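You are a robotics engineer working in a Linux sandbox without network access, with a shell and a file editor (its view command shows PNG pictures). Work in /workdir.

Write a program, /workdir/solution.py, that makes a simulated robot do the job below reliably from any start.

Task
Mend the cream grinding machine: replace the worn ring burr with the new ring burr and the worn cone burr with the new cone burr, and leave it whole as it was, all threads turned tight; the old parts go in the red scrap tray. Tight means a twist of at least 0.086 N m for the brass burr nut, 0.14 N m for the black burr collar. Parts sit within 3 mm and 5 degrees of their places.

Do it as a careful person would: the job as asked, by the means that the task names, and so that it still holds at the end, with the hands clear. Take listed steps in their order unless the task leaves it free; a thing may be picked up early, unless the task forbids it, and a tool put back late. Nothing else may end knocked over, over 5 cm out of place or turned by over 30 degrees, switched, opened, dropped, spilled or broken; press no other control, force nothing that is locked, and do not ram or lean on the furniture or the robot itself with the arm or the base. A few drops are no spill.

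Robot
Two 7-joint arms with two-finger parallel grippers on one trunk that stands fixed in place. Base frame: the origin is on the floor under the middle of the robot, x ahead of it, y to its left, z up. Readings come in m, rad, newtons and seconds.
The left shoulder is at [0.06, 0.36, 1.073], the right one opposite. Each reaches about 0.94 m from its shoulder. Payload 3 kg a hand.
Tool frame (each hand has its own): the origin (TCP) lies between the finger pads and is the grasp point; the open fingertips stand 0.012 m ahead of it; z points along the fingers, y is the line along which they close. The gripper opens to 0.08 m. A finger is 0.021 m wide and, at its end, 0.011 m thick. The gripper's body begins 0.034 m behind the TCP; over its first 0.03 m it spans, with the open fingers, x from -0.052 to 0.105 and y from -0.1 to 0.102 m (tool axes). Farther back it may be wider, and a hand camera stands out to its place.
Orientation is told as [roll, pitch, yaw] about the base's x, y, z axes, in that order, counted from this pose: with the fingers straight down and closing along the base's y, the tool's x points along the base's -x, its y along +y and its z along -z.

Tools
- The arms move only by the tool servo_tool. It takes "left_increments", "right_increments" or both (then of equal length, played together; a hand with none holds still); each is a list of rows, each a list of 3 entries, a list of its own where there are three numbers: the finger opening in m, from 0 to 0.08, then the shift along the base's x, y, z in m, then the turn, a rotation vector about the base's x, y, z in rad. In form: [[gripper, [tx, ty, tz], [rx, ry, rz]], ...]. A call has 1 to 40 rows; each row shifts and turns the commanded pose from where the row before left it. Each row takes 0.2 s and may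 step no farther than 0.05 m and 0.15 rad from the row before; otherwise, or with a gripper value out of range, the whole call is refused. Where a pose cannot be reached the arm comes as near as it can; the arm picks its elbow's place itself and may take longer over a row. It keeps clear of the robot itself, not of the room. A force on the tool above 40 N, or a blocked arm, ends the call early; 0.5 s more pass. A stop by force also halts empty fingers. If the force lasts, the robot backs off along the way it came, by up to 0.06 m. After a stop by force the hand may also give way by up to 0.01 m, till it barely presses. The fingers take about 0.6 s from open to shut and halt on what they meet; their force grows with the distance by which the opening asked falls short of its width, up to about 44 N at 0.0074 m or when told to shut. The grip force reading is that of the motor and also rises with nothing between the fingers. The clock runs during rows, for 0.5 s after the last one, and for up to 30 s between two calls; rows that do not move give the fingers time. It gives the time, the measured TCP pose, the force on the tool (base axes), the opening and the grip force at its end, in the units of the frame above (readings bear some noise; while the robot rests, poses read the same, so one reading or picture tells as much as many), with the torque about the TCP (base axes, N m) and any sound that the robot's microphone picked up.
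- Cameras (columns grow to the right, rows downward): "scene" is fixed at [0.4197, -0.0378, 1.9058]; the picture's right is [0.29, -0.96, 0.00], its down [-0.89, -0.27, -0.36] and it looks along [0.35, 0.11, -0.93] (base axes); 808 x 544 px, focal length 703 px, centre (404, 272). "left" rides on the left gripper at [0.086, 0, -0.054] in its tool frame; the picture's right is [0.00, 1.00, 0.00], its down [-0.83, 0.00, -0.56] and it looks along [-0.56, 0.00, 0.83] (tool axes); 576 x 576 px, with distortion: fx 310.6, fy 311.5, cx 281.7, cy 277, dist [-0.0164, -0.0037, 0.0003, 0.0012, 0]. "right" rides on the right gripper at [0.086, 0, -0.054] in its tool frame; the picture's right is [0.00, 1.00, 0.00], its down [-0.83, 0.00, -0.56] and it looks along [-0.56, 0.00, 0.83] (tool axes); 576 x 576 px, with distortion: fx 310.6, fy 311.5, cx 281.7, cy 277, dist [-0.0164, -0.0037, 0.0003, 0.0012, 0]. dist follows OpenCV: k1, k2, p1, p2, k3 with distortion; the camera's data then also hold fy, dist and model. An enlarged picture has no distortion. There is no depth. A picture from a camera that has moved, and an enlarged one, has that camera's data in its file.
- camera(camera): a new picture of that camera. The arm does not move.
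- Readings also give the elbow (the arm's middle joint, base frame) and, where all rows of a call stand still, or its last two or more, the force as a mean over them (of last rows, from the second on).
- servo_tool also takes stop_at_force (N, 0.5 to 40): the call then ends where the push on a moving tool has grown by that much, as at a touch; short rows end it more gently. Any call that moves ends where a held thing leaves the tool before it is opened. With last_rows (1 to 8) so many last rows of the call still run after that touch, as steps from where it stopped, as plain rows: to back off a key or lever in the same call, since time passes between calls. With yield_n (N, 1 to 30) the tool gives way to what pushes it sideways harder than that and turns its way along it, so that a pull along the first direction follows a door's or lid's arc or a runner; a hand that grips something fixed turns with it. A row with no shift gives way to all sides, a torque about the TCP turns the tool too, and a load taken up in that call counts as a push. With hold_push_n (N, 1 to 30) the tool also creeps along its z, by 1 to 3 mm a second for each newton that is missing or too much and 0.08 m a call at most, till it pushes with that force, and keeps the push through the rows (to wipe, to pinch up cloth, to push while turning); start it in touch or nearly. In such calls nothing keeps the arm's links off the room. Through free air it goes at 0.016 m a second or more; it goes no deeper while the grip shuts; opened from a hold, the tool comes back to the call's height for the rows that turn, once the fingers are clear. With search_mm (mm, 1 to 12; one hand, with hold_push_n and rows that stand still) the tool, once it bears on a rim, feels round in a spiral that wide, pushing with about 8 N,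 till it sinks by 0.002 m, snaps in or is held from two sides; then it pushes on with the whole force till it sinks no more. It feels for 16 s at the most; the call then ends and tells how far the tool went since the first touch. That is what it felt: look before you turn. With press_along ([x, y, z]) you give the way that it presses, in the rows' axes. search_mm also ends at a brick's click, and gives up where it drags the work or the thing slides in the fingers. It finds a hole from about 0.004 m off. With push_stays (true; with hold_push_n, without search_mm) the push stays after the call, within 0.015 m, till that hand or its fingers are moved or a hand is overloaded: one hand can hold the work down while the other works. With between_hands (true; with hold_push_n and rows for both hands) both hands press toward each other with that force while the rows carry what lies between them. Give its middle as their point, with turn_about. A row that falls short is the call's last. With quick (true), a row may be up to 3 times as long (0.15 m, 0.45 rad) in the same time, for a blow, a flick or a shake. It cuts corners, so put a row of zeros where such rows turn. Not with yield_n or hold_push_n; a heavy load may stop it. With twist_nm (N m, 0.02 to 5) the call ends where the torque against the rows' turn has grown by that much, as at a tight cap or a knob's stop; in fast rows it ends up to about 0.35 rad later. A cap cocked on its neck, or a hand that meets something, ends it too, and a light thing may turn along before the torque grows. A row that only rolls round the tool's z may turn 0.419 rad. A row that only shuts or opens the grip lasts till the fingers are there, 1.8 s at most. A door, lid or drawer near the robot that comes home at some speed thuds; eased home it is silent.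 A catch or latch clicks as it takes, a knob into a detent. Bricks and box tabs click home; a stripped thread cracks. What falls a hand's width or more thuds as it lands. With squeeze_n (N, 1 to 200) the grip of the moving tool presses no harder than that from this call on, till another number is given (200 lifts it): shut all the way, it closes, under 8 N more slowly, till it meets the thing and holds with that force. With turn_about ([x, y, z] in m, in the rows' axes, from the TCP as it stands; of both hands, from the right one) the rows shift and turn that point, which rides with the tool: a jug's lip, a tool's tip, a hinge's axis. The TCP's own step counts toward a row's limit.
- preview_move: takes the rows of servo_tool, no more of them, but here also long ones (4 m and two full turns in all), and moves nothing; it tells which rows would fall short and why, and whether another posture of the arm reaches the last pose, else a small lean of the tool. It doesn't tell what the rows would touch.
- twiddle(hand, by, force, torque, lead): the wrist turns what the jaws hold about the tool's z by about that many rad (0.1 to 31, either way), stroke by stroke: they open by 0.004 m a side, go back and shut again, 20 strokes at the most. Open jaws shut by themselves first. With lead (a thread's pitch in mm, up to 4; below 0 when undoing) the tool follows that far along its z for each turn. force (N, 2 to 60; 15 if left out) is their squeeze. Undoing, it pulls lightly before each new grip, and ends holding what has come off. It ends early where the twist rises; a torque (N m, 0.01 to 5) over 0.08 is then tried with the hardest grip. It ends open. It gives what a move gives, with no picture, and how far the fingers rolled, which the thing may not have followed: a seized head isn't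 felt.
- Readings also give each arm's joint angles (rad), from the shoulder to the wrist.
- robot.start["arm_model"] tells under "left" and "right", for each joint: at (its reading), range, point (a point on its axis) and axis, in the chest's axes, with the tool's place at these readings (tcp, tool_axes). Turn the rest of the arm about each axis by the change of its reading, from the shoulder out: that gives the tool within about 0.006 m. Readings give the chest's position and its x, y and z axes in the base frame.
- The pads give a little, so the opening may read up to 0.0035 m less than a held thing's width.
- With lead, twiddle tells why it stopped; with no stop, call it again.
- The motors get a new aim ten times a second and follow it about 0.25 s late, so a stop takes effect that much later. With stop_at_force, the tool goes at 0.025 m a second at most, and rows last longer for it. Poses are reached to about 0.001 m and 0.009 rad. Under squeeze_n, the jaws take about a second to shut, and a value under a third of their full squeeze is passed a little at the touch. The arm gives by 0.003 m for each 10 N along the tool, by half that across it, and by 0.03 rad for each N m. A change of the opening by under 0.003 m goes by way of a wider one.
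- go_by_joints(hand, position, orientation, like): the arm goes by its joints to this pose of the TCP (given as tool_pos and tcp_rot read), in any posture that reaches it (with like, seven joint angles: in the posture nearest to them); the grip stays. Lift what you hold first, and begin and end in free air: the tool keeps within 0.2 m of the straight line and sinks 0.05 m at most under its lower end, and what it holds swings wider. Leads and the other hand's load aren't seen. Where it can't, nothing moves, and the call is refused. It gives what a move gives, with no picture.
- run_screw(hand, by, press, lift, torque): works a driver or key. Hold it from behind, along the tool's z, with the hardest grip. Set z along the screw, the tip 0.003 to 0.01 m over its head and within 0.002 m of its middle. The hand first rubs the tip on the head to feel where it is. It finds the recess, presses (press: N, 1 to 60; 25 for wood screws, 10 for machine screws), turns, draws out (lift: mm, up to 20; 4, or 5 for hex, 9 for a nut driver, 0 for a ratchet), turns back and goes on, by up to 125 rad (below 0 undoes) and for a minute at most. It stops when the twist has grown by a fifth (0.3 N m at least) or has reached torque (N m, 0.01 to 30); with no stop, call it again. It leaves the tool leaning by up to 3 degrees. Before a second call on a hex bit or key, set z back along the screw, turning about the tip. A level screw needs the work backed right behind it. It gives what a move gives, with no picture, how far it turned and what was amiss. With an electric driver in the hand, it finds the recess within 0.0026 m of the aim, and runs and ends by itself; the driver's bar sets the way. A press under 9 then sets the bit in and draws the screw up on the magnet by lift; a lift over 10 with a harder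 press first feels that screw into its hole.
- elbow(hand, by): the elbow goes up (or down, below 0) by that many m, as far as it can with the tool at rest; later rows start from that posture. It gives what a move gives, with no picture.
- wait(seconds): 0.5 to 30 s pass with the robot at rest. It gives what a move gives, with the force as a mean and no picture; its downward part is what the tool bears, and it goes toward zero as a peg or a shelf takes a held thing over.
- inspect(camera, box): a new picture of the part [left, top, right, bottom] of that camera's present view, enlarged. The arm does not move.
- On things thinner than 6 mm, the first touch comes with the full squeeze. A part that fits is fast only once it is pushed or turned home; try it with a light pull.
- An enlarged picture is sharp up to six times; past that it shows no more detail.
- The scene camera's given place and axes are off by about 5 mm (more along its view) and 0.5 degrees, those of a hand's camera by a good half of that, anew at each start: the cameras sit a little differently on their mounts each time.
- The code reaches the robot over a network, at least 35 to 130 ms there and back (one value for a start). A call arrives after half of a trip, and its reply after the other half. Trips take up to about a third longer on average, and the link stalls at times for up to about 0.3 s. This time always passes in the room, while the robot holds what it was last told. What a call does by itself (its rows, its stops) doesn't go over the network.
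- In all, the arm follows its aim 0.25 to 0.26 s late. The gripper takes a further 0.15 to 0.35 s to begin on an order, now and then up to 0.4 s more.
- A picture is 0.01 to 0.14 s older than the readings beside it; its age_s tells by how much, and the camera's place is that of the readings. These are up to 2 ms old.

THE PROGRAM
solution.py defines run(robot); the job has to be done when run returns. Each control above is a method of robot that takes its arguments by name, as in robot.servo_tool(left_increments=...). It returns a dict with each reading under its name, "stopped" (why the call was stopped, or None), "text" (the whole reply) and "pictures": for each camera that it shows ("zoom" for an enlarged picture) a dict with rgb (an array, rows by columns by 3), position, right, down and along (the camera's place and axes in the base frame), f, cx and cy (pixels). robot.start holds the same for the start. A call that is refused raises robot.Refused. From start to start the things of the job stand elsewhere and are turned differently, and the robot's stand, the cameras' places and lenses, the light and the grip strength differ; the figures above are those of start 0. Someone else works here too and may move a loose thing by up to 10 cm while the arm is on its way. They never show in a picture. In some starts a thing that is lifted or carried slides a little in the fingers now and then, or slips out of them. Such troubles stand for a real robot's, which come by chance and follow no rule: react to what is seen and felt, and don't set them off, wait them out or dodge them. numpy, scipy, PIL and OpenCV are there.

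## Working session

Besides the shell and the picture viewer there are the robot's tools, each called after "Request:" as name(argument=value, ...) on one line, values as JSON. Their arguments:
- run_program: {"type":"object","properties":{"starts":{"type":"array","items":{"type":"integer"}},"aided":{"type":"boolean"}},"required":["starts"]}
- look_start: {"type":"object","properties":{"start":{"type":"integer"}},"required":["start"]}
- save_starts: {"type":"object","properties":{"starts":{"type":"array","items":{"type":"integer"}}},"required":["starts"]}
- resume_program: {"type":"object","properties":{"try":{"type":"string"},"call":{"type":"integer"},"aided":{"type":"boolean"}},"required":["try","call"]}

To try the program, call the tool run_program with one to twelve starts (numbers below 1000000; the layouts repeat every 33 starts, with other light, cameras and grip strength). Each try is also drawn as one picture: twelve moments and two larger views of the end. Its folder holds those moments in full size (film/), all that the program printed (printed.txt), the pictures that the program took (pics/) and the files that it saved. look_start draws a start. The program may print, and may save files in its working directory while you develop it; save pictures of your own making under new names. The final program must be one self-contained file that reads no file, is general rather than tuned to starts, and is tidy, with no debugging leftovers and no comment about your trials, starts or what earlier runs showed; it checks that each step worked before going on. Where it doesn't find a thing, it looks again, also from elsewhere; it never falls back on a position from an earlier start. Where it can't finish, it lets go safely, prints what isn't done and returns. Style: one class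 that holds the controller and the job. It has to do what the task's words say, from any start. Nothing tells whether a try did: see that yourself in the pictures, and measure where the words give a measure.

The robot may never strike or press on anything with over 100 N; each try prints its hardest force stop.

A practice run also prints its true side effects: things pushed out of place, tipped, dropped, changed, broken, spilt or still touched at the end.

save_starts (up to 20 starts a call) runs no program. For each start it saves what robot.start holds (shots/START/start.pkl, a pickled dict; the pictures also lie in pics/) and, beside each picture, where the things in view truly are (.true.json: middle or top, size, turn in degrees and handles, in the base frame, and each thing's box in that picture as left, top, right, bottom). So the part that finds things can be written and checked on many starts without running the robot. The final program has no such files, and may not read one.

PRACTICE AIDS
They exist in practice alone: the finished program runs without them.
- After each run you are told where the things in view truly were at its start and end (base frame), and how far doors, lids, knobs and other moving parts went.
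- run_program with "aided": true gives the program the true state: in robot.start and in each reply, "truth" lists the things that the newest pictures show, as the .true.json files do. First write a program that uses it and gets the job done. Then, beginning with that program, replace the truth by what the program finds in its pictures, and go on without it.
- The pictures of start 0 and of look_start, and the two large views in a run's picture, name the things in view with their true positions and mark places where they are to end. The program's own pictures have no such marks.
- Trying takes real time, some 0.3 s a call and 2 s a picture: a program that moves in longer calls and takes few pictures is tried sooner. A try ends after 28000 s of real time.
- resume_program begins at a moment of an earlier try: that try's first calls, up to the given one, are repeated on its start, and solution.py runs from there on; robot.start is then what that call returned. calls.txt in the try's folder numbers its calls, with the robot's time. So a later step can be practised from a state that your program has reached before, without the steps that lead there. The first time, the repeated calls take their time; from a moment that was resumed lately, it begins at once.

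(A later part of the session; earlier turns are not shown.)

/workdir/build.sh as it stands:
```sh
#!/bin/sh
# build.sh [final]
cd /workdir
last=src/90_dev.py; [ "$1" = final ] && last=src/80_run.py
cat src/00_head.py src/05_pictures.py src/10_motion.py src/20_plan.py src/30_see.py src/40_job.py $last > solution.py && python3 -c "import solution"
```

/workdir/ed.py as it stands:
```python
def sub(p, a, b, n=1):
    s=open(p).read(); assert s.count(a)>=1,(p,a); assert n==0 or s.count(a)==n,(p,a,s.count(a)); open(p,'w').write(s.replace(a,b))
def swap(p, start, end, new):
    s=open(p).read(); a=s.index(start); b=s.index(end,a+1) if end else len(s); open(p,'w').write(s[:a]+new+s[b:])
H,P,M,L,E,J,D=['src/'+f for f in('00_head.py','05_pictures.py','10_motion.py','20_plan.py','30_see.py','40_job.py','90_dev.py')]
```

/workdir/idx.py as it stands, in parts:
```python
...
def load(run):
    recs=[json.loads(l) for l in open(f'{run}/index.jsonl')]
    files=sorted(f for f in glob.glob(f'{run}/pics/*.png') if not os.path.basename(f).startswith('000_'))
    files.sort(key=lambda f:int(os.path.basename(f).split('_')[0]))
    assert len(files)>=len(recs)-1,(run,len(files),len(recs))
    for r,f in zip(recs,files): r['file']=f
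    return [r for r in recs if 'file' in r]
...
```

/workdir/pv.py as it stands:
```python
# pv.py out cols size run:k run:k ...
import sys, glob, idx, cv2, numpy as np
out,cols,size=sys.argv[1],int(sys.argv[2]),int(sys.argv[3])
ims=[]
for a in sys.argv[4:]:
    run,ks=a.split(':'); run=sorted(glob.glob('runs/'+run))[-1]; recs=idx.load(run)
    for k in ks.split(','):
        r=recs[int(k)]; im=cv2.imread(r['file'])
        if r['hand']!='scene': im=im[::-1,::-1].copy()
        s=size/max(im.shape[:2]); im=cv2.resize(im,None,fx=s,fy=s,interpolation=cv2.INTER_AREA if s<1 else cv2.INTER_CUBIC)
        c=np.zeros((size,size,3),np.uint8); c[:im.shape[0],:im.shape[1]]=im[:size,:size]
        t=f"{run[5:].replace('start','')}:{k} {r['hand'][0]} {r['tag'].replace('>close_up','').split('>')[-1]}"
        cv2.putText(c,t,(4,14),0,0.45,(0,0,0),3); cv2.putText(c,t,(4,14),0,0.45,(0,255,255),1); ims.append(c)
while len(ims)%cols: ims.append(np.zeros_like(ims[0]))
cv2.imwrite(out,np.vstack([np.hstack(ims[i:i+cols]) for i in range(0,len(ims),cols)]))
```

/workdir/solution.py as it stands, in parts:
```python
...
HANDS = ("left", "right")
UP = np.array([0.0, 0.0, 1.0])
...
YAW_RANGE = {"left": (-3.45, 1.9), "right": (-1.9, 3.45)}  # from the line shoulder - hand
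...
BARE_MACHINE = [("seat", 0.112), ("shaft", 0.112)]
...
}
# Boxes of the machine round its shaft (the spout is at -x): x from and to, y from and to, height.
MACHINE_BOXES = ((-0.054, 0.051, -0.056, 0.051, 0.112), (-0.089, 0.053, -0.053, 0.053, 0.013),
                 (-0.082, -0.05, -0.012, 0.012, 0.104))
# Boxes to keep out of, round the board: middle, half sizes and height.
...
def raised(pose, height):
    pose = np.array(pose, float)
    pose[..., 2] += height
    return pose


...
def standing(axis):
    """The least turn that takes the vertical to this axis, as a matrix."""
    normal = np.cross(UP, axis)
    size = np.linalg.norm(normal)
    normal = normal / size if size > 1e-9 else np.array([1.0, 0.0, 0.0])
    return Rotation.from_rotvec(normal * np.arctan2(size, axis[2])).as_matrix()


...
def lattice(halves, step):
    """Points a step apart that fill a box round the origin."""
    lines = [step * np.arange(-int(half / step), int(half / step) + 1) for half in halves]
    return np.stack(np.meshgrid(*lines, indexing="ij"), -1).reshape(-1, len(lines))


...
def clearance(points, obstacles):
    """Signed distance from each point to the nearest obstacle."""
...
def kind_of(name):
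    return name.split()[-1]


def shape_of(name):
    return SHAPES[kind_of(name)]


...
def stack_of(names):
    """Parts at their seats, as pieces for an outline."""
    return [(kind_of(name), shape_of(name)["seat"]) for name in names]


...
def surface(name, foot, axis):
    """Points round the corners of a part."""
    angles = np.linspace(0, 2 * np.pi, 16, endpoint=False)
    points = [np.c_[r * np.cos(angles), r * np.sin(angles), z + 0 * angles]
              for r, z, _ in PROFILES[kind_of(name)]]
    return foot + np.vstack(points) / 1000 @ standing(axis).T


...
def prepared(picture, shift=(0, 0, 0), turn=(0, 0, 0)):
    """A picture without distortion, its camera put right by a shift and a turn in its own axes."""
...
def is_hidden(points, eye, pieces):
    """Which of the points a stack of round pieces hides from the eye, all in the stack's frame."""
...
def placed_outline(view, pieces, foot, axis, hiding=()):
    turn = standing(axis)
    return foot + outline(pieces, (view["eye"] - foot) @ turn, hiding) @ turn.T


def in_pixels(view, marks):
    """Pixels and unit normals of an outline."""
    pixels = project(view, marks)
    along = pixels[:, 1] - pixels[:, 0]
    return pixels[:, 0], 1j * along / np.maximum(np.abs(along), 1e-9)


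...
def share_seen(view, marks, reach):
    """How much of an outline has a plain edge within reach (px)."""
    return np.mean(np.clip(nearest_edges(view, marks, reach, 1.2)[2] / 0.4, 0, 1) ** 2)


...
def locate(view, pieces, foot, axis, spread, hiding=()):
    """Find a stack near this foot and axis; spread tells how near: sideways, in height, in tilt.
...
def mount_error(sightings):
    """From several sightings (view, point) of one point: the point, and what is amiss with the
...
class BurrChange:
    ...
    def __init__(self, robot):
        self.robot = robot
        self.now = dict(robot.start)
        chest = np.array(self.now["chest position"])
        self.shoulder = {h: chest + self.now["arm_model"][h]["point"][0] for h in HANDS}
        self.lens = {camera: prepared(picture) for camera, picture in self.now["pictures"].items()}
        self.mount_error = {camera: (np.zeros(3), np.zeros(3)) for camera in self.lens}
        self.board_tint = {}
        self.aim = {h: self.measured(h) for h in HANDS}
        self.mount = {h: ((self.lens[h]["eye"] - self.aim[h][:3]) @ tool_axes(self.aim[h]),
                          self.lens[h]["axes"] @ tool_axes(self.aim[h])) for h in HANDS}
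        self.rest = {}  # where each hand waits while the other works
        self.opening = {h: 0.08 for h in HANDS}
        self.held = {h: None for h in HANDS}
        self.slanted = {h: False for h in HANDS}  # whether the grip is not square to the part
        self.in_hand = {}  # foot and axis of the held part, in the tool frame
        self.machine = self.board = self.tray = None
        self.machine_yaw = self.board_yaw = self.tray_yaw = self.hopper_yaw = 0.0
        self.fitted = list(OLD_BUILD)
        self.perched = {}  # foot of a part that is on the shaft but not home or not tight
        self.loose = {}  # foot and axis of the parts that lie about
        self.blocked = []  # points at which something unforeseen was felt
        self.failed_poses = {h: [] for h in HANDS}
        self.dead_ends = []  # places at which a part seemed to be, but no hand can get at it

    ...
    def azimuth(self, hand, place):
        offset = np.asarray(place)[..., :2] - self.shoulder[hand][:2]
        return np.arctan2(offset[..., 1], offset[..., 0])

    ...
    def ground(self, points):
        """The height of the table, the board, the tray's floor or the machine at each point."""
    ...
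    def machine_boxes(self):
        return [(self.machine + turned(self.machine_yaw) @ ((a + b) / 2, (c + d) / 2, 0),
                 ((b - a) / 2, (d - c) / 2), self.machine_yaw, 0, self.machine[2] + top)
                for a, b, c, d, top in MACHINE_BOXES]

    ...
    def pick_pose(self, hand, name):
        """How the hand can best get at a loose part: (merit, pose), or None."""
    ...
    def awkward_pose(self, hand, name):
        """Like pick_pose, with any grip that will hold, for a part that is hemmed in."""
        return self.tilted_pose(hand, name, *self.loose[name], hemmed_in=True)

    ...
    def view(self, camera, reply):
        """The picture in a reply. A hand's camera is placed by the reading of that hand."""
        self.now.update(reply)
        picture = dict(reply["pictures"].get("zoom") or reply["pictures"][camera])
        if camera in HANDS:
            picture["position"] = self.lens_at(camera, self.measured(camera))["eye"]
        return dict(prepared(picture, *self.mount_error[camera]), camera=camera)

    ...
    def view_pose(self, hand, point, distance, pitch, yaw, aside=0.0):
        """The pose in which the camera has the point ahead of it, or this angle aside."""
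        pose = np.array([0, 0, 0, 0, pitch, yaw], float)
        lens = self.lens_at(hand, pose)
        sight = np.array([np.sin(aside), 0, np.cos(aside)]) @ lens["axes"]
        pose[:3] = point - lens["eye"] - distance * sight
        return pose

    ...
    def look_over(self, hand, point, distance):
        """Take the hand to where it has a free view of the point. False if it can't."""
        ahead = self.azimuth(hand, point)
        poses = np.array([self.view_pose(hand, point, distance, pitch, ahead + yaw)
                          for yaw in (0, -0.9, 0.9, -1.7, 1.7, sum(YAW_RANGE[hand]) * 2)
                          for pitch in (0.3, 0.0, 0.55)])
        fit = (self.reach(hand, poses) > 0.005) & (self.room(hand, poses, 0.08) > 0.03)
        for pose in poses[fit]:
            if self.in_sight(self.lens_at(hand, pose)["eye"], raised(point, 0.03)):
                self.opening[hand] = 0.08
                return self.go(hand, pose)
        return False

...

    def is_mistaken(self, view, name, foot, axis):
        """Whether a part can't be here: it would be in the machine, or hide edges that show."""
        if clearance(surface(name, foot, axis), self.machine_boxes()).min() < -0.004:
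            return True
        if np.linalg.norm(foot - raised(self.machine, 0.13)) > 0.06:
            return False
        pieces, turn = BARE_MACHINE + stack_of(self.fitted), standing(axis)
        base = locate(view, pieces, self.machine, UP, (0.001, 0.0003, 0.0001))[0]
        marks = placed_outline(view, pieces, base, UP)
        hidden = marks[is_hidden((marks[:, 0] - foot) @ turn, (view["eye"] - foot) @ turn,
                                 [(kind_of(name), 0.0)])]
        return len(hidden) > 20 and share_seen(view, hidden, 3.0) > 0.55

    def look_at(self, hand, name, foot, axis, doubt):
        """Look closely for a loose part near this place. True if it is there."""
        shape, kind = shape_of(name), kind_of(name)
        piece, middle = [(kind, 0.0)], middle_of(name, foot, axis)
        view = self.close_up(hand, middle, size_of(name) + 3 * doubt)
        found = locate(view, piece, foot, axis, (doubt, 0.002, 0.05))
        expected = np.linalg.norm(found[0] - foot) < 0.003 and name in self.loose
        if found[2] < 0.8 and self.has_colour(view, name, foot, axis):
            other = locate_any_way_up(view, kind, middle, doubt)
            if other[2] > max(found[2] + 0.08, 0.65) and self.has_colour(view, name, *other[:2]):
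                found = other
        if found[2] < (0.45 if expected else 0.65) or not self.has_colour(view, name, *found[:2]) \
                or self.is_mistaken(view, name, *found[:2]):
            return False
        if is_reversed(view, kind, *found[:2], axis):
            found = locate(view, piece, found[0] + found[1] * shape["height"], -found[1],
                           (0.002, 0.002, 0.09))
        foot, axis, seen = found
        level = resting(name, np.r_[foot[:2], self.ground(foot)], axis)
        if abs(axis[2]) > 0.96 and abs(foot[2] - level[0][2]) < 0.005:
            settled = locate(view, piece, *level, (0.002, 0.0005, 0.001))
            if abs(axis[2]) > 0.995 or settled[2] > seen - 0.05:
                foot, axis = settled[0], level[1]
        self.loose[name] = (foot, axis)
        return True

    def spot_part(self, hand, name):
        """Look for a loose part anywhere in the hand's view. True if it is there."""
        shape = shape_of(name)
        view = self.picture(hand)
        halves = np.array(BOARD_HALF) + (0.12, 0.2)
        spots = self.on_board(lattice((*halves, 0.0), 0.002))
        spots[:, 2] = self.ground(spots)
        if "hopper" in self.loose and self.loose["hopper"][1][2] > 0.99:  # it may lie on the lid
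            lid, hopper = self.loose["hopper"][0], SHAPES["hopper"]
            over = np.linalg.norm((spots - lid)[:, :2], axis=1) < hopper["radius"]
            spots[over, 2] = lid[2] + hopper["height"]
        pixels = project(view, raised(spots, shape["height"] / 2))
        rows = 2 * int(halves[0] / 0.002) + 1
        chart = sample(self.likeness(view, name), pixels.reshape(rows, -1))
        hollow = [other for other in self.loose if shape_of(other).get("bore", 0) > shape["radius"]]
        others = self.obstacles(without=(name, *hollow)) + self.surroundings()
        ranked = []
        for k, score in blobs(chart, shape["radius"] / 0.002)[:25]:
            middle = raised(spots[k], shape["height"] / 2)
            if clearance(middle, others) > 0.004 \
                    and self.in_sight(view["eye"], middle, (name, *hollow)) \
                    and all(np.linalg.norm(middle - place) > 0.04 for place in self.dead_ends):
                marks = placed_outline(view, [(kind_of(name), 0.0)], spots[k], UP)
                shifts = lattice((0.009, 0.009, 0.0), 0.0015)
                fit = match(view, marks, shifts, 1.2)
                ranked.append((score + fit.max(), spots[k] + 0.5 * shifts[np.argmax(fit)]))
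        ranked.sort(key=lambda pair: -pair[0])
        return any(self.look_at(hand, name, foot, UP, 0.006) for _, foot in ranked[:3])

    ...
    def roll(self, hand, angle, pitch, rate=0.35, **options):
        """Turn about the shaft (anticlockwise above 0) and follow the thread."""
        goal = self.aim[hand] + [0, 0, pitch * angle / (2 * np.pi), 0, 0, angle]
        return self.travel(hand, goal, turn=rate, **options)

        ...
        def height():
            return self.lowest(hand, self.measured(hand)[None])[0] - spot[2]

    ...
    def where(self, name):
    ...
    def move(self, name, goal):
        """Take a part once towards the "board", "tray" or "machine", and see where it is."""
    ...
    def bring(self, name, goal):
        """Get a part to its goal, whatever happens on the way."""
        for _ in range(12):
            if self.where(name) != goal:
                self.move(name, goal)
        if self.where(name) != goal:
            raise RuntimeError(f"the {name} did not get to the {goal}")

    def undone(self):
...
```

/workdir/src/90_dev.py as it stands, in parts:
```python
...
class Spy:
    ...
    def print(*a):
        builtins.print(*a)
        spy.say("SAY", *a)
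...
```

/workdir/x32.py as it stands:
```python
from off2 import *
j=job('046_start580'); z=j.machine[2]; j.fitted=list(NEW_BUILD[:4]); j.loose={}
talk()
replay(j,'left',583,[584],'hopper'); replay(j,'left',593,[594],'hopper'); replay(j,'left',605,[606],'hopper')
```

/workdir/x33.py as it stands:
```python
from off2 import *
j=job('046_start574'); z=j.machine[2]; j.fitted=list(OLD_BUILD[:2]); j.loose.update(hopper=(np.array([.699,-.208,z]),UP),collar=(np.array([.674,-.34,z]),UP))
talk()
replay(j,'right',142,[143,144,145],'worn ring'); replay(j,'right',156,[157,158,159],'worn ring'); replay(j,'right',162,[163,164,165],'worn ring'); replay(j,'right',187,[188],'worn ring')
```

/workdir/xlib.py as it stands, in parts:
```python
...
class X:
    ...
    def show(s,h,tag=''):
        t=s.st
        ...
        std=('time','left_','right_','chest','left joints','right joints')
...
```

View /workdir/v.png

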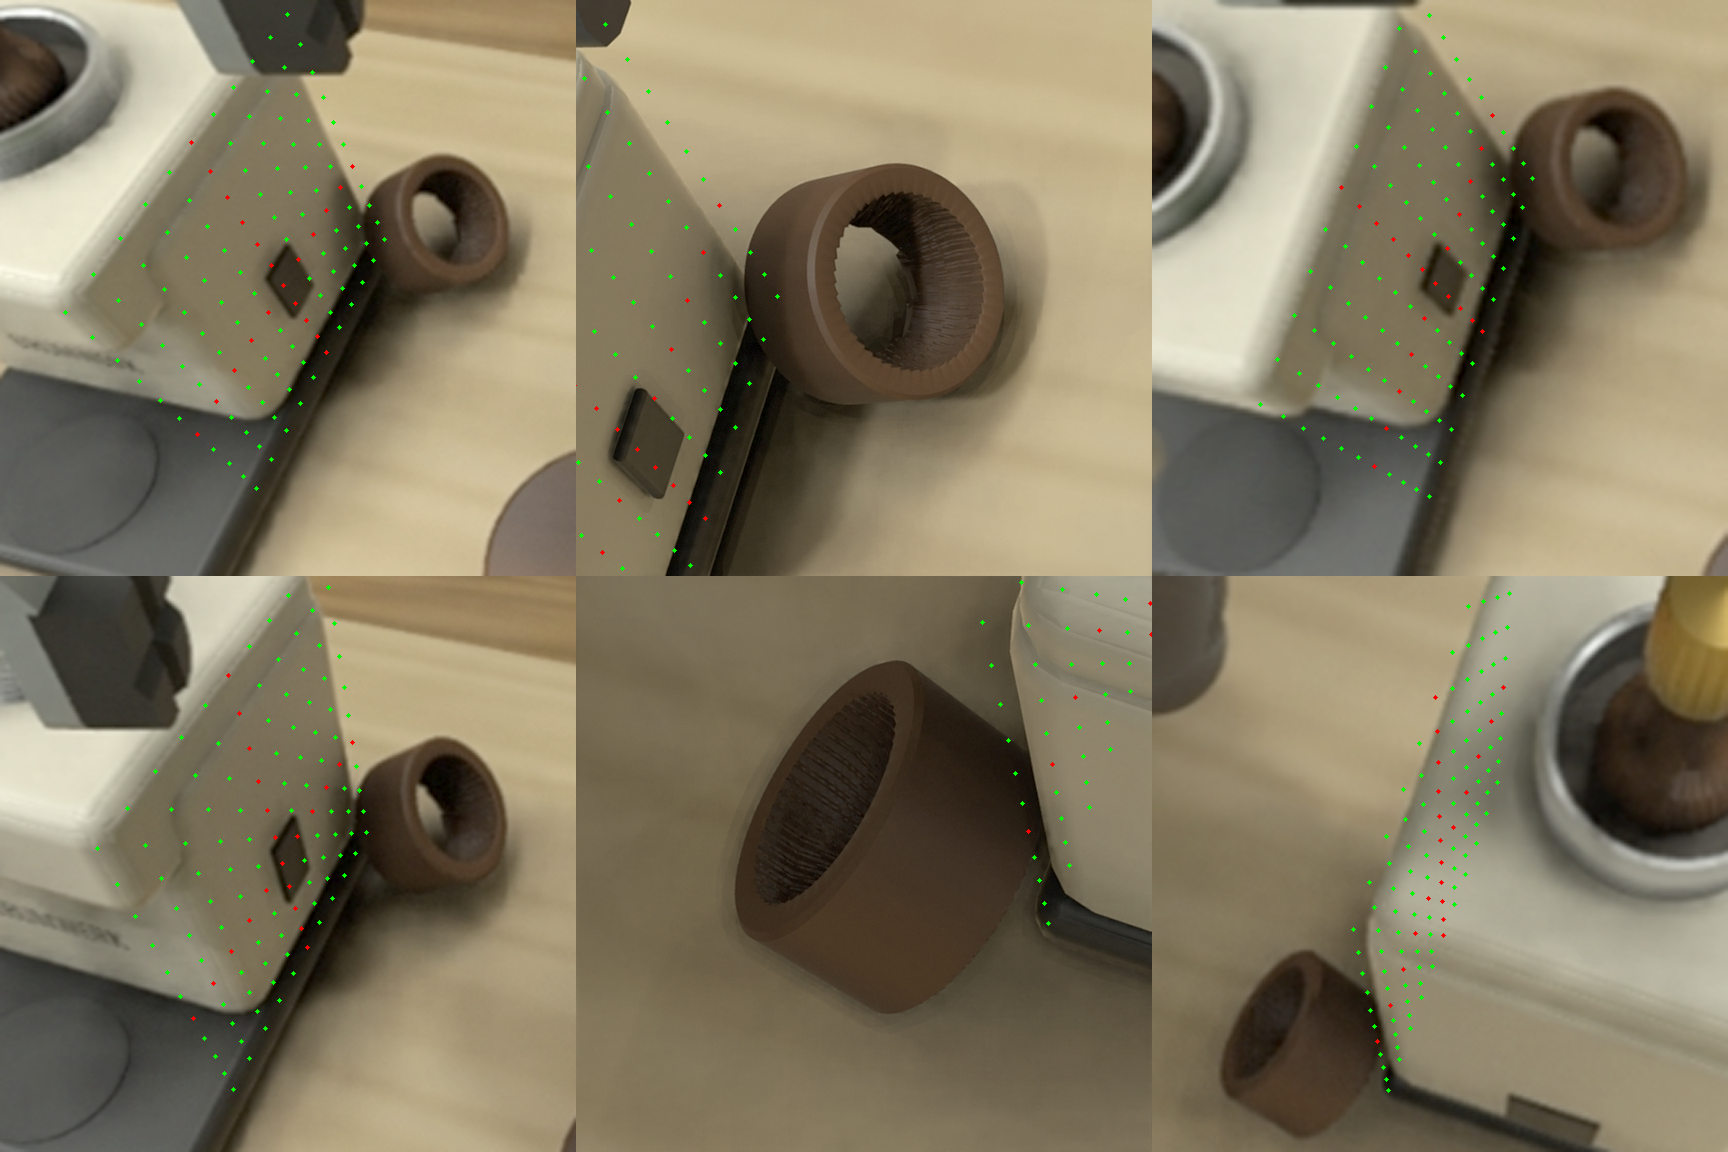

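```bash
cd /workdir && cat > x35.py <<'EOF'
from ed import *
sub(H,'''# Boxes of the machine round its shaft (the spout is at -x): x from and to, y from and to, height.
MACHINE_BOXES = ((-0.054, 0.051, -0.056, 0.051, 0.112), (-0.089, 0.053, -0.053, 0.053, 0.013),
                 (-0.082, -0.05, -0.012, 0.012, 0.104))''','''# The machine's body, plate, spout and switch, from its shaft: x from and to, y from and to, height.
MACHINE_BOXES = ((-0.054, 0.051, -0.051, 0.051, 0.112), (-0.089, 0.053, -0.053, 0.053, 0.013),
                 (-0.082, -0.05, -0.012, 0.012, 0.104), (-0.016, 0.018, -0.057, -0.045, 0.06))''')
swap(E,'    def is_mistaken(self','    def look_at(self','''    def is_mistaken(self, view, name, foot, axis):
        """Whether a part can't be here: it would be in something solid, or hide edges that show."""
        points = surface(name, foot, axis)
        depths = np.minimum(self.ground(points), self.machine[2]) - points[:, 2]
        if depths.max() > 0.012 or clearance(points, self.machine_boxes()).min() < -0.007:
            return True
        turn = standing(axis)

        def hidden(*thing):
            marks = placed_outline(view, *thing)
            return marks[is_hidden((marks[:, 0] - foot) @ turn, (view["eye"] - foot) @ turn,
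                                   [(kind_of(name), 0.0)])]

        things = [(BARE_MACHINE + stack_of(self.fitted), self.machine, UP)]
        things += [([(kind_of(other), 0.0)], *place)
                   for other, place in self.loose.items() if other != name]
        for pieces, *place in (thing for thing in things if len(hidden(*thing))):
            marks = hidden(pieces, *locate(view, pieces, *place, (0.001, 0.0003, 0.0001))[:2])
            if len(marks) > 20 and share_seen(view, marks, 3.0) > 0.55:
                return True
        return False

''')
sub(E,'''        ranked = []
        for k, score in blobs''','''        ranked, doubt = [], max(0.006, 0.2 * shape["height"])
        shifts = lattice((1.5 * doubt, 1.5 * doubt, 0.0), 0.0015)
        for k, score in blobs''')
sub(E,'''                shifts = lattice((0.009, 0.009, 0.0), 0.0015)
''','')
sub(E,'self.look_at(hand, name, foot, UP, 0.006) for','self.look_at(hand, name, foot, UP, doubt) for')
sub(E,'''        ahead = self.azimuth(hand, point)
        poses = np.array([self.view_pose(hand, point, distance, pitch, ahead + yaw)
                          for yaw in (0, -0.9, 0.9, -1.7, 1.7, sum(YAW_RANGE[hand]) * 2)
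                          for pitch in (0.3, 0.0, 0.55)])''','''        yaws = np.roll((0, -0.9, 0.9, -1.7, 1.7, sum(YAW_RANGE[hand]) * 2), -(self.attempts // 2))
        poses = np.array([self.view_pose(hand, point, distance, pitch, yaw)
                          for yaw in yaws + self.azimuth(hand, point) for pitch in (0.3, 0.0, 0.55)])''')
sub(P,'''        self.blocked = []  #''','''        self.attempts = 0  # at the part in hand; as they add up, it is looked for from other sides
        self.blocked = []  #''')
sub(J,'''        for _ in range(12):
            if self.where(name) != goal:
                self.move(name, goal)
        if self.where(name) != goal:
            raise RuntimeError(f"the {name} did not get to the {goal}")
''','''        while self.where(name) != goal:
            if self.attempts == 12:
                raise RuntimeError(f"the {name} did not get to the {goal}")
            self.move(name, goal)
            self.attempts += 1
        self.attempts = 0
''')
EOF
python3 x35.py; sh build.sh final; awk 'length>100' solution.py; export OMP_NUM_THREADS=1
cat >> x33.py <<'EOF'
j.loose['worn ring']=(np.array([0.8126,-0.1225,0.7841]),np.array([0.0655,0.7579,-0.6491])/np.linalg.norm([0.0655,0.7579,-0.6491]))
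for h in HANDS: print(h,j.pick_pose(h,'worn ring'),j.awkward_pose(h,'worn ring'))
j.loose.pop('worn ring')
for k,foot in ((158,(0.6708,-0.3405,0.752)),(188,(0.6888,-0.205,0.822)),(191,(0.6877,-0.2024,0.8272)),(193,(0.699,-0.208,0.8272)),(206,(0.699,-0.208,0.822))):
    j.close_up=lambda *a: view(j,k,'right'); j.loose.pop('worn ring',None)
    print(k,j.look_at('right','worn ring',np.array(foot),UP,0.006))
EOF
python3 x32.py > b1.txt 2>&1 & python3 x33.py > b2.txt 2>&1; wait; cat b1.txt b2.txt
```

```text
                          for yaw in yaws + self.azimuth(hand, point) for pitch in (0.3, 0.0, 0.55)])
  zoom 584 middle [0.8173 0.1988 0.787 ] px (228.4706339933639+138.89734719475678j) (576, 576, 3)
    locate hopper (0.014000000000000002, 0.002, 0.05) from [0.8173 0.1988 0.752 ] -> [0.8257 0.1987 0.7514] [-0.0016  0.0019  1.    ] 0.91
     has_colour True
     is_mistaken False
    locate hopper (0.002, 0.0005, 0.001) from [0.8257 0.1987 0.752 ] -> [0.8254 0.1988 0.7516] [-0.      0.0002  1.    ] 0.91
583 True (array([0.8254, 0.1988, 0.7516]), array([0., 0., 1.]))
  zoom 594 middle [0.8485 0.1963 0.787 ] px (260.3428884041396+262.71489408129884j) (576, 576, 3)
    locate hopper (0.014000000000000002, 0.002, 0.05) from [0.8485 0.1963 0.752 ] -> [0.8259 0.1986 0.7515] [-0.0022  0.0024  1.    ] 0.92
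     has_colour True
     is_mistaken False
    locate hopper (0.002, 0.0005, 0.001) from [0.8259 0.1986 0.752 ] -> [0.8256 0.1988 0.7517] [-0.0001  0.0002  1.    ] 0.92
593 True (array([0.8256, 0.1988, 0.7517]), array([0., 0., 1.]))
  zoom 606 middle [0.8505 0.195  0.787 ] px (269.72585825853844+261.8292538924275j) (576, 576, 3)
    locate hopper (0.014000000000000002, 0.002, 0.05) from [0.8505 0.195  0.752 ] -> [0.8259 0.1987 0.7517] [-0.001   0.0027  1.    ] 0.9
     has_colour True
     is_mistaken False
    locate hopper (0.002, 0.0005, 0.001) from [0.8259 0.1987 0.752 ] -> [0.8257 0.1989 0.7518] [-0.      0.0002  1.    ] 0.91
605 True (array([0.8257, 0.1989, 0.7518]), array([0., 0., 1.]))
  zoom 143 middle [ 0.8148 -0.1145  0.764 ] px (265.8699731774078+284.9184647838214j) (576, 576, 3)
    locate ring (0.006, 0.002, 0.05) from [ 0.8148 -0.1145  0.752 ] -> [ 0.8242 -0.1094  0.7531] [-0.0304  0.0271  0.9992] 0.43
     has_colour True
    locate ring (0.002, 0.002, 0.09) from [ 0.8131 -0.1221  0.7835] -> [ 0.8126 -0.1225  0.7842] [ 0.0655  0.7579 -0.6491] 0.96
     has_colour True
     has_colour True
     is_mistaken False
142 True (array([ 0.8126, -0.1225,  0.7842]), array([ 0.0655,  0.7579, -0.6491]))
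  zoom 157 middle [ 0.8178 -0.112   0.764 ] px (264.2273858827577+283.72898794073535j) (576, 576, 3)
    locate ring (0.006, 0.002, 0.05) from [ 0.8178 -0.112   0.752 ] -> [ 0.8131 -0.1167  0.7512] [-0.0359 -0.0009  0.9994] 0.51
     has_colour True
    locate ring (0.002, 0.002, 0.09) from [ 0.8151 -0.104   0.7666] -> [ 0.8144 -0.1044  0.7679] [-0.0644 -0.7562  0.6512] 0.96
     has_colour True
     has_colour True
     is_mistaken False
    locate ring (0.002, 0.002, 0.09) from [ 0.8128 -0.1226  0.7835] -> [ 0.8128 -0.1226  0.7837] [ 0.0639  0.7563 -0.6511] 0.97
156 True (array([ 0.8128, -0.1226,  0.7837]), array([ 0.0639,  0.7563, -0.6511]))
  zoom 163 middle [ 0.813  -0.1145  0.764 ] px (255.28817680723154+283.2609310293025j) (576, 576, 3)
    locate ring (0.006, 0.002, 0.05) from [ 0.813  -0.1145  0.752 ] -> [ 0.8129 -0.1129  0.7506] [0.0209 0.0132 0.9997] 0.44
     has_colour True
    locate ring (0.002, 0.002, 0.09) from [ 0.8131 -0.1059  0.7665] -> [ 0.8136 -0.1053  0.7682] [-0.0546 -0.7503  0.6588] 0.92
     has_colour True
     has_colour True
     is_mistaken False
162 True (array([ 0.8136, -0.1053,  0.7682]), array([-0.0546, -0.7503,  0.6588]))
  zoom 188 middle [ 0.6888 -0.205   0.834 ] px (277.1444920888142+269.1058302117799j) (576, 576, 3)
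    locate ring (0.006, 0.002, 0.05) from [ 0.6888 -0.205   0.822 ] -> [ 0.6877 -0.2024  0.8272] [-0.0096 -0.0022  1.    ] 0.88
     has_colour True
    locate hopper (0.001, 0.0003, 0.0001) from [ 0.699 -0.208  0.752] -> [ 0.6991 -0.2084  0.7518] [-0.  0.  1.] 0.92
     is_mistaken True
187 out of pictures None
left None None
right None (np.float64(-0.12989865874678044), array([ 0.8133, -0.1172,  0.786 ,  0.    ,  0.4   , -1.5942]))
    locate ring (0.006, 0.002, 0.05) from [ 0.6708 -0.3405  0.752 ] -> [ 0.6786 -0.3435  0.7515] [-0.0515 -0.0028  0.9987] 0.7
     has_colour True
    locate ring (0.002, 0.002, 0.04) from [ 0.6697 -0.3453  0.7431] -> [ 0.6691 -0.3461  0.7407] [ 0.0892 -0.011   0.996 ] 0.65
     has_colour True
    locate collar (0.001, 0.0003, 0.0001) from [ 0.674 -0.34   0.752] -> [ 0.6741 -0.3404  0.7519] [0. 0. 1.] 0.89
     is_mistaken False
    locate ring (0.002, 0.002, 0.09) from [ 0.6774 -0.3436  0.7754] -> [ 0.6756 -0.3456  0.7757] [ 0.0808 -0.1414 -0.9866] 0.73
    locate ring (0.002, 0.0005, 0.001) from [ 0.6756 -0.3456  0.776 ] -> [ 0.6706 -0.3432  0.7759] [-0.0001  0.     -1.    ] 0.6
158 True
    locate ring (0.006, 0.002, 0.05) from [ 0.6888 -0.205   0.822 ] -> [ 0.6877 -0.2024  0.8271] [-0.0104 -0.0024  0.9999] 0.89
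     has_colour True
    locate hopper (0.001, 0.0003, 0.0001) from [ 0.699 -0.208  0.752] -> [ 0.6991 -0.2084  0.7518] [-0.  0.  1.] 0.92
     is_mistaken True
188 False
    locate ring (0.006, 0.002, 0.05) from [ 0.6877 -0.2024  0.8272] -> [ 0.6798 -0.2117  0.8272] [0.0009 0.0016 1.    ] 0.91
     has_colour True
    locate hopper (0.001, 0.0003, 0.0001) from [ 0.699 -0.208  0.752] -> [ 0.6995 -0.2084  0.752 ] [-0.  0.  1.] 0.83
     is_mistaken True
191 False
    locate ring (0.006, 0.002, 0.05) from [ 0.699  -0.208   0.8272] -> [ 0.6812 -0.2113  0.8256] [-0.0211 -0.0446  0.9988] 0.61
     has_colour True
    locate ring (0.002, 0.002, 0.04) from [ 0.6788 -0.2133  0.8259] -> [ 0.6777 -0.2136  0.827 ] [0.0547 0.0206 0.9983] 0.77
     has_colour True
     has_colour True
    locate hopper (0.001, 0.0003, 0.0001) from [ 0.699 -0.208  0.752] -> [ 0.6993 -0.2084  0.752 ] [-0.  0.  1.] 0.96
     is_mistaken True
193 False
    locate ring (0.006, 0.002, 0.05) from [ 0.699 -0.208  0.822] -> [ 0.6792 -0.2037  0.8252] [0.0332 0.0062 0.9994] 0.74
     has_colour True
    locate ring (0.002, 0.002, 0.09) from [ 0.6988 -0.2016  0.8166] -> [ 0.6995 -0.2017  0.8161] [-0.5676 -0.0556  0.8214] 0.64
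     has_colour True
    locate hopper (0.001, 0.0003, 0.0001) from [ 0.699 -0.208  0.752] -> [ 0.6993 -0.2082  0.7519] [-0.  0.  1.] 0.96
     is_mistaken True
206 False
```

```bash
cd /workdir && cat > x36.py <<'EOF'
from ed import *
swap(E,'    def is_mistaken(self','    def look_at(self','''    def is_mistaken(self, view, name, foot, axis):
        """Whether a part can't be here: it would be in something solid, or hidden edges show."""
        points = surface(name, foot, axis)
        depths = np.minimum(self.ground(points), self.machine[2]) - points[:, 2]
        if depths.max() > 0.012 or clearance(points, self.machine_boxes()).min() < -0.007:
            return True
        part = ([(kind_of(name), 0.0)], foot, axis)
        machine = (BARE_MACHINE + stack_of(self.fitted), self.machine, UP)
        others = [([(kind_of(other), 0.0)], *place)
                  for other, place in self.loose.items() if other != name]
        for thing in (machine, *others):
            if len(hidden_edges(view, part, thing)):
                *place, seen = locate(view, *thing, (0.001, 0.0003, 0.0001))
                hidden = [hidden_edges(view, part, (thing[0], *place))]
                if thing is not machine and seen > 0.8:
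                    hidden.append(hidden_edges(view, (thing[0], *place), part))
                if any(len(marks) > 20 and share_seen(view, marks, 3.0) > 0.55 for marks in hidden):
                    return True
        return False

''')
sub(P,'''def in_pixels(view, marks):''','''def hidden_edges(view, front, back):
    """What one stack hides of the outline of another. Each is given as (pieces, foot, axis)."""
    (pieces, foot, axis), marks = front, placed_outline(view, *back)
    turn = standing(axis)
    return marks[is_hidden((marks[:, 0] - foot) @ turn, (view["eye"] - foot) @ turn, pieces)]


def in_pixels(view, marks):''')
sub(E,'''        yaws = np.roll((0, -0.9, 0.9, -1.7, 1.7, sum(YAW_RANGE[hand]) * 2), -(self.attempts // 2))
        poses = np.array([self.view_pose(hand, point, distance, pitch, yaw)
                          for yaw in yaws + self.azimuth(hand, point) for pitch in (0.3, 0.0, 0.55)])''','''        ahead = self.azimuth(hand, point)
        yaws = np.roll((0, -0.9, 0.9, -1.7, 1.7, sum(YAW_RANGE[hand]) * 2), -(self.attempts // 2))
        poses = np.array([self.view_pose(hand, point, distance, pitch, ahead + yaw)
                          for yaw in yaws for pitch in (0.3, 0.0, 0.55)])''')
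EOF
python3 x36.py; sh build.sh final; awk 'length>100' solution.py; export OMP_NUM_THREADS=1; python3 x33.py 2>&1 | grep -v '^    ' ; cat idx.py; ls runs/*/index.jsonl | wc -l; for f in runs/*/index.jsonl; do head -1 $f | grep -q '"state"' && dirname $f; done | sed 's/runs.//' | tr '\n' ' '
```

```text
  zoom 143 middle [ 0.8148 -0.1145  0.764 ] px (265.8699731774078+284.9184647838214j) (576, 576, 3)
142 True (array([ 0.8126, -0.1225,  0.7842]), array([ 0.0655,  0.7579, -0.6491]))
  zoom 157 middle [ 0.8178 -0.112   0.764 ] px (264.2273858827577+283.72898794073535j) (576, 576, 3)
156 True (array([ 0.8128, -0.1226,  0.7837]), array([ 0.0639,  0.7563, -0.6511]))
  zoom 163 middle [ 0.813  -0.1145  0.764 ] px (255.28817680723154+283.2609310293025j) (576, 576, 3)
162 True (array([ 0.8136, -0.1053,  0.7682]), array([-0.0546, -0.7503,  0.6588]))
  zoom 188 middle [ 0.6888 -0.205   0.834 ] px (277.1444920888142+269.1058302117799j) (576, 576, 3)
187 out of pictures None
left None None
right None (np.float64(-0.12989865874678044), array([ 0.8133, -0.1172,  0.786 ,  0.    ,  0.4   , -1.5942]))
158 False
188 False
191 False
193 False
206 False
import json, glob, os, numpy as np, cv2
def load(run):
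    recs=[json.loads(l) for l in open(f'{run}/index.jsonl')]
    files=sorted(f for f in glob.glob(f'{run}/pics/*.png') if not os.path.basename(f).startswith('000_'))
    files.sort(key=lambda f:int(os.path.basename(f).split('_')[0]))
    assert len(files)>=len(recs)-1,(run,len(files),len(recs))
    for r,f in zip(recs,files): r['file']=f
    return [r for r in recs if 'file' in r]
if __name__=='__main__':
    import sys
    for r in load(sys.argv[1]): print(r['k'],r['call'],r['hand'],r['tag'],r['file'].split('/')[-1])
182
022_start11 022_start13 022_start14 022_start3 022_start7 022_start8 022_start9 023_start180 023_start219 023_start231 023_start232 023_start233 023_start237 023_start240 023_start243 023_start246 023_start250 023_start258 023_start263 024_start264 024_start265 024_start266 024_start273 024_start276 024_start277 024_start279 024_start283 024_start285 024_start289 024_start291 024_start295 026_start330 026_start331 026_start333 026_start335 026_start337 026_start338 026_start340 026_start341 026_start343 026_start344 026_start346 026_start348 027_start330 027_start335 027_start337 027_start341 027_start344 027_start346 027_start348 027_start350 027_start351 027_start353 027_start355 027_start357 028_start331 028_start332 028_start336 028_start337 028_start341 028_start342 028_start345 028_start346 028_start351 028_start355 028_start357 028_start362 029_start331 030_start363 030_start364 030_start365 030_start369 030_start371 030_start375 030_start378 030_start381 030_start384 030_start387 030_start390 030_start395 031_start396 031_start398 031_start402 031_start408 031_start411 031_start417 031_start423 031_start428 031_start450 031_start483 031_start516 031_start549 032_start366 032_start367 032_start368 032_start370 032_start372 032_start373 032_start374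 032_start376 032_start377 032_start379 032_start380 032_start382 033_start372 034_start372 035_start372 036_start383 036_start385 036_start386 036_start388 036_start389 036_start391 036_start392 036_start393 036_start394 036_start405 036_start438 036_start471 038_start556 038_start560 039_start560 040_start560 041_start560 042_start560 043_start560 044_start32 
```

```bash
cd /workdir && cat > reg.py <<'EOF'
# the new is_mistaken on sightings that earlier runs accepted
import sys,glob,pickle,base64,numpy as np,cv2,idx,solution as S,time
from solution import *
np.set_printoptions(precision=3,suppress=True,linewidth=200)
runs=[f[:-12] for p in ('023','024','027','028','030','031','032','036') for f in sorted(glob.glob(f'runs/{p}_*/index.jsonl'))][int(sys.argv[1])::2]
n=0; deep=[]; t0=time.time()
for run in runs:
    if time.time()-t0>200: print('cut at',run); break
    try: recs=idx.load(run)
    except AssertionError: continue
    st=[pickle.loads(base64.b64decode(r['state'])) for r in recs]
    for r,a,b in zip(recs,st,st[1:]):
        if r['kind']!='zoom' or not('look_at>' in r['tag'] or 'find_on_machine' in r['tag']): continue
        found=[(k,*v) for k,v in b['loose'].items() if k not in a['loose'] or not np.array_equal(v[0],a['loose'][k][0])] if 'look_at>' in r['tag'] else \
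              [(k,raised(a['machine'],shape_of(k)['seat']),UP) for k in b['fitted'] if k not in a['fitted']]+[(k,v,UP) for k,v in b['perched'].items()]
        if len(found)!=1 or (a['held']!=b['held']): continue
        j=object.__new__(BurrChange); j.__dict__.update(a)
        p={k:(np.array(v) if isinstance(v,list) else v) for k,v in r['meta'].items()}; p['rgb']=cv2.imread(r['file'])[...,::-1].copy()
        v=dict(prepared(p,*j.mount_error[r['hand']]),camera=r['hand'])
        name,foot,axis=found[0]; n+=1
        pts=surface(name,foot,axis); d=(np.minimum(j.ground(pts),j.machine[2])-pts[:,2]).max(); deep.append(d)
        if j.is_mistaken(v,name,foot,axis) or d>0.006: print(run[5:],r['k'],r['tag'][-40:],name,foot-j.machine,axis,'depth %.3f'%d,j.is_mistaken(v,name,foot,axis),flush=True)
print(n,np.sort(deep)[-8:])
EOF
export OMP_NUM_THREADS=1; python3 reg.py 0 > b1.txt 2>&1 & python3 reg.py 1 > b2.txt 2>&1; wait; cat b1.txt b2.txt; grep -n "camera" runs/046_start574/calls.txt | head -9; sed -n 118,136p runs/046_start574/calls.txt | tr '\n' ';'
```

```text
027_start348 33 e>find>search>spot_part>look_at>close_up worn ring [-0.061 -0.143  0.076] [ 0.026 -0.03   0.999] depth -0.075 True
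027_start348 34 ove>fetch>pick>approach>look_at>close_up worn ring [-0.065 -0.15   0.073] [0.006 0.003 1.   ] depth -0.073 True
027_start348 35 ove>fetch>pick>approach>look_at>close_up worn ring [-0.066 -0.151  0.073] [0.048 0.034 0.998] depth -0.072 True
027_start348 36 move>find>look_at>close_up worn ring [-0.065 -0.151  0.072] [0.032 0.027 0.999] depth -0.071 True
027_start348 37 ove>fetch>pick>approach>look_at>close_up worn ring [-0.061 -0.158  0.072] [0.002 0.002 1.   ] depth -0.072 True
027_start348 38 ove>fetch>pick>approach>look_at>close_up worn ring [-0.06  -0.159  0.072] [0.002 0.004 1.   ] depth -0.072 True
027_start348 39 move>find>look_at>close_up worn ring [-0.06  -0.16   0.073] [0.001 0.002 1.   ] depth -0.073 True
027_start348 40 ove>fetch>pick>approach>look_at>close_up worn ring [-0.066 -0.149  0.073] [-0.069 -0.017  0.997] depth -0.072 True
027_start348 41 ove>fetch>pick>approach>look_at>close_up worn ring [-0.067 -0.143  0.073] [-0.079  0.003  0.997] depth -0.071 True
027_start348 42 ove>fetch>pick>approach>look_at>close_up worn ring [-0.067 -0.141  0.073] [-0.08   0.008  0.997] depth -0.071 True
027_start348 43 move>find>look_at>close_up worn ring [-0.068 -0.142  0.073] [-0.082  0.006  0.997] depth -0.072 True
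027_start348 44 ove>fetch>pick>approach>look_at>close_up worn ring [-0.062 -0.153  0.071] [-0.015  0.044  0.999] depth -0.070 True
027_start348 45 ove>fetch>pick>approach>look_at>close_up worn ring [-0.053 -0.162  0.072] [0.    0.004 1.   ] depth -0.072 True
028_start341 65 >move>take_stock>search>look_at>close_up collar [-0.014  0.129 -0.   ] [0. 0. 1.] depth 0.000 True
028_start341 82 e>find>search>spot_part>look_at>close_up new ring [-0.026  0.153  0.   ] [ 0.38  -0.455  0.805] depth 0.013 True
028_start341 103 _stock>search>spot_part>look_at>close_up new ring [-0.026  0.154  0.   ] [ 0.385 -0.454  0.803] depth 0.013 True
028_start341 114 e>find>search>spot_part>look_at>close_up new ring [-0.026  0.154  0.001] [ 0.385 -0.452  0.805] depth 0.013 True
030_start384 121 e>find>search>spot_part>look_at>close_up new ring [0.148 0.229 0.002] [-0.826  0.534  0.18 ] depth 0.021 True
786 [0.001 0.002 0.002 0.002 0.013 0.013 0.013 0.021]
027_start341 53 find_on_machine>look_at_machine>close_up new ring [-0.001  0.     0.11 ] [0. 0. 1.] depth -0.110 True
027_start341 55 ve>find>find_on_machine>look_at>close_up new ring [-0.004 -0.004  0.107] [-0.042  0.053  0.998] depth -0.106 True
027_start341 59 ve>find>find_on_machine>look_at>close_up new ring [-0.004 -0.004  0.107] [-0.033  0.054  0.998] depth -0.106 True
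027_start341 61 ove>fetch>pick>approach>look_at>close_up new ring [ 0.001 -0.001  0.101] [0.029 0.065 0.997] depth -0.100 True
027_start341 63 find_on_machine>look_at_machine>close_up new ring [-0.004  0.002  0.114] [0. 0. 1.] depth -0.114 True
027_start341 65 ve>find>find_on_machine>look_at>close_up new ring [-0.007 -0.004  0.111] [0. 0. 1.] depth -0.111 True
027_start341 67 ove>fetch>pick>approach>look_at>close_up new ring [-0.004 -0.001  0.103] [0.208 0.069 0.976] depth -0.098 True
027_start341 68 ove>fetch>pick>approach>look_at>close_up new ring [-0.006  0.004  0.108] [ 0.628 -0.024  0.778] depth -0.094 True
027_start341 71 ve>find>find_on_machine>look_at>close_up new ring [-0.003 -0.004  0.106] [-0.041  0.052  0.998] depth -0.105 True
027_start341 73 ove>fetch>pick>approach>look_at>close_up new ring [ 0.001 -0.001  0.101] [0.027 0.064 0.998] depth -0.100 True
027_start341 76 ve>find>find_on_machine>look_at>close_up new ring [-0.003 -0.004  0.106] [-0.045  0.056  0.997] depth -0.105 True
027_start341 78 ove>fetch>pick>approach>look_at>close_up new ring [0.    0.    0.099] [0.009 0.007 1.   ] depth -0.098 True
027_start341 80 find_on_machine>look_at_machine>close_up new ring [-0.004  0.002  0.114] [0. 0. 1.] depth -0.114 True
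027_start341 81 find_on_machine>look_at_machine>close_up new ring [-0.004  0.002  0.113] [0. 0. 1.] depth -0.113 True
027_start341 82 find_on_machine>look_at_machine>close_up new ring [-0.004  0.002  0.114] [0. 0. 1.] depth -0.114 True
027_start341 84 ve>find>find_on_machine>look_at>close_up new ring [-0.004 -0.004  0.107] [-0.041  0.06   0.997] depth -0.105 True
027_start341 86 ove>fetch>pick>approach>look_at>close_up new ring [0.001 0.    0.099] [0.006 0.004 1.   ] depth -0.099 True
027_start350 49 find_on_machine>look_at_machine>close_up new cone [0.001 0.003 0.116] [0. 0. 1.] depth -0.116 True
027_start357 64 find_on_machine>look_at_machine>close_up new ring [-0.002  0.001  0.128] [0. 0. 1.] depth -0.128 True
027_start357 66 ve>find>find_on_machine>look_at>close_up new ring [-0.003 -0.005  0.106] [-0.048  0.059  0.997] depth -0.105 True
027_start357 68 ove>fetch>pick>approach>look_at>close_up new ring [-0.001 -0.001  0.1  ] [ 0.007 -0.009  1.   ] depth -0.099 True
027_start357 71 ve>find>find_on_machine>look_at>close_up new ring [-0.003 -0.005  0.107] [-0.03   0.054  0.998] depth -0.106 True
027_start357 73 ove>fetch>pick>approach>look_at>close_up new ring [-0.001 -0.001  0.099] [ 0.007 -0.021  1.   ] depth -0.099 True
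027_start357 76 ve>find>find_on_machine>look_at>close_up new ring [-0.003 -0.005  0.106] [-0.027  0.058  0.998] depth -0.105 True
027_start357 78 ove>fetch>pick>approach>look_at>close_up new ring [-0.001 -0.001  0.1  ] [ 0.005 -0.011  1.   ] depth -0.099 True
027_start357 80 find_on_machine>look_at_machine>close_up new ring [0.001 0.001 0.118] [0. 0. 1.] depth -0.118 True
027_start357 81 find_on_machine>look_at_machine>close_up new ring [0.001 0.    0.118] [0. 0. 1.] depth -0.118 True
027_start357 82 find_on_machine>look_at_machine>close_up new ring [0.001 0.    0.118] [0. 0. 1.] depth -0.118 True
027_start357 84 ve>find>find_on_machine>look_at>close_up new ring [-0.003 -0.005  0.106] [-0.03   0.059  0.998] depth -0.105 True
027_start357 86 ove>fetch>pick>approach>look_at>close_up new ring [-0.001 -0.002  0.1  ] [ 0.012 -0.009  1.   ] depth -0.099 True
027_start357 89 ve>find>find_on_machine>look_at>close_up new ring [-0.003 -0.005  0.106] [-0.041  0.054  0.998] depth -0.105 True
027_start357 91 ove>fetch>pick>approach>look_at>close_up new ring [-0.001 -0.001  0.1  ] [ 0.007 -0.011  1.   ] depth -0.100 True
027_start357 94 ve>find>find_on_machine>look_at>close_up new ring [-0.003 -0.005  0.107] [-0.033  0.06   0.998] depth -0.105 True
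027_start357 96 ove>fetch>pick>approach>look_at>close_up new ring [-0.001 -0.001  0.099] [-0.002 -0.021  1.   ] depth -0.099 True
027_start357 98 find_on_machine>look_at_machine>close_up new ring [0.    0.    0.112] [0. 0. 1.] depth -0.112 True
764 [0.001 0.001 0.001 0.001 0.001 0.001 0.001 0.002]
1:1 0.1 s camera
2:2 3.7 s camera
3:3 6.1 s camera
37:37 63.8 s camera
40:40 68.7 s camera
42:42 72.6 s camera
45:45 74.6 s camera
115:115 198.4 s camera
121:121 220.5 s camera
118 210.0 s inspect;119 218.0 s servo_tool;120 220.4 s servo_tool;121 220.5 s camera;122 220.9 s inspect;123 221.3 s inspect;124 221.8 s inspect;125 224.6 s servo_tool;126 227.2 s servo_tool;127 227.2 s camera;128 227.8 s inspect;129 230.9 s inspect;130 235.1 s inspect;131 241.3 s servo_tool;132 241.3 s camera;133 241.8 s inspect;134 247.4 s inspect;135 247.9 s inspect;136 258.4 s servo_tool;
```

```bash
cd /workdir && python3 pv.py v.png 4 390 027_start348:33,34,37,40 028_start341:65,82,103 030_start384:121; sed -n 108,121p runs/046_start574/calls.txt | tr '\n' ';'
```

```text
108 184.4 s servo_tool;109 185.8 s servo_tool;110 187.4 s servo_tool;111 190.4 s servo_tool;112 194.9 s servo_tool;113 196.4 s servo_tool;114 198.4 s servo_tool;115 198.4 s camera;116 198.9 s inspect;117 204.7 s inspect;118 210.0 s inspect;119 218.0 s servo_tool;120 220.4 s servo_tool;121 220.5 s camera;
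```

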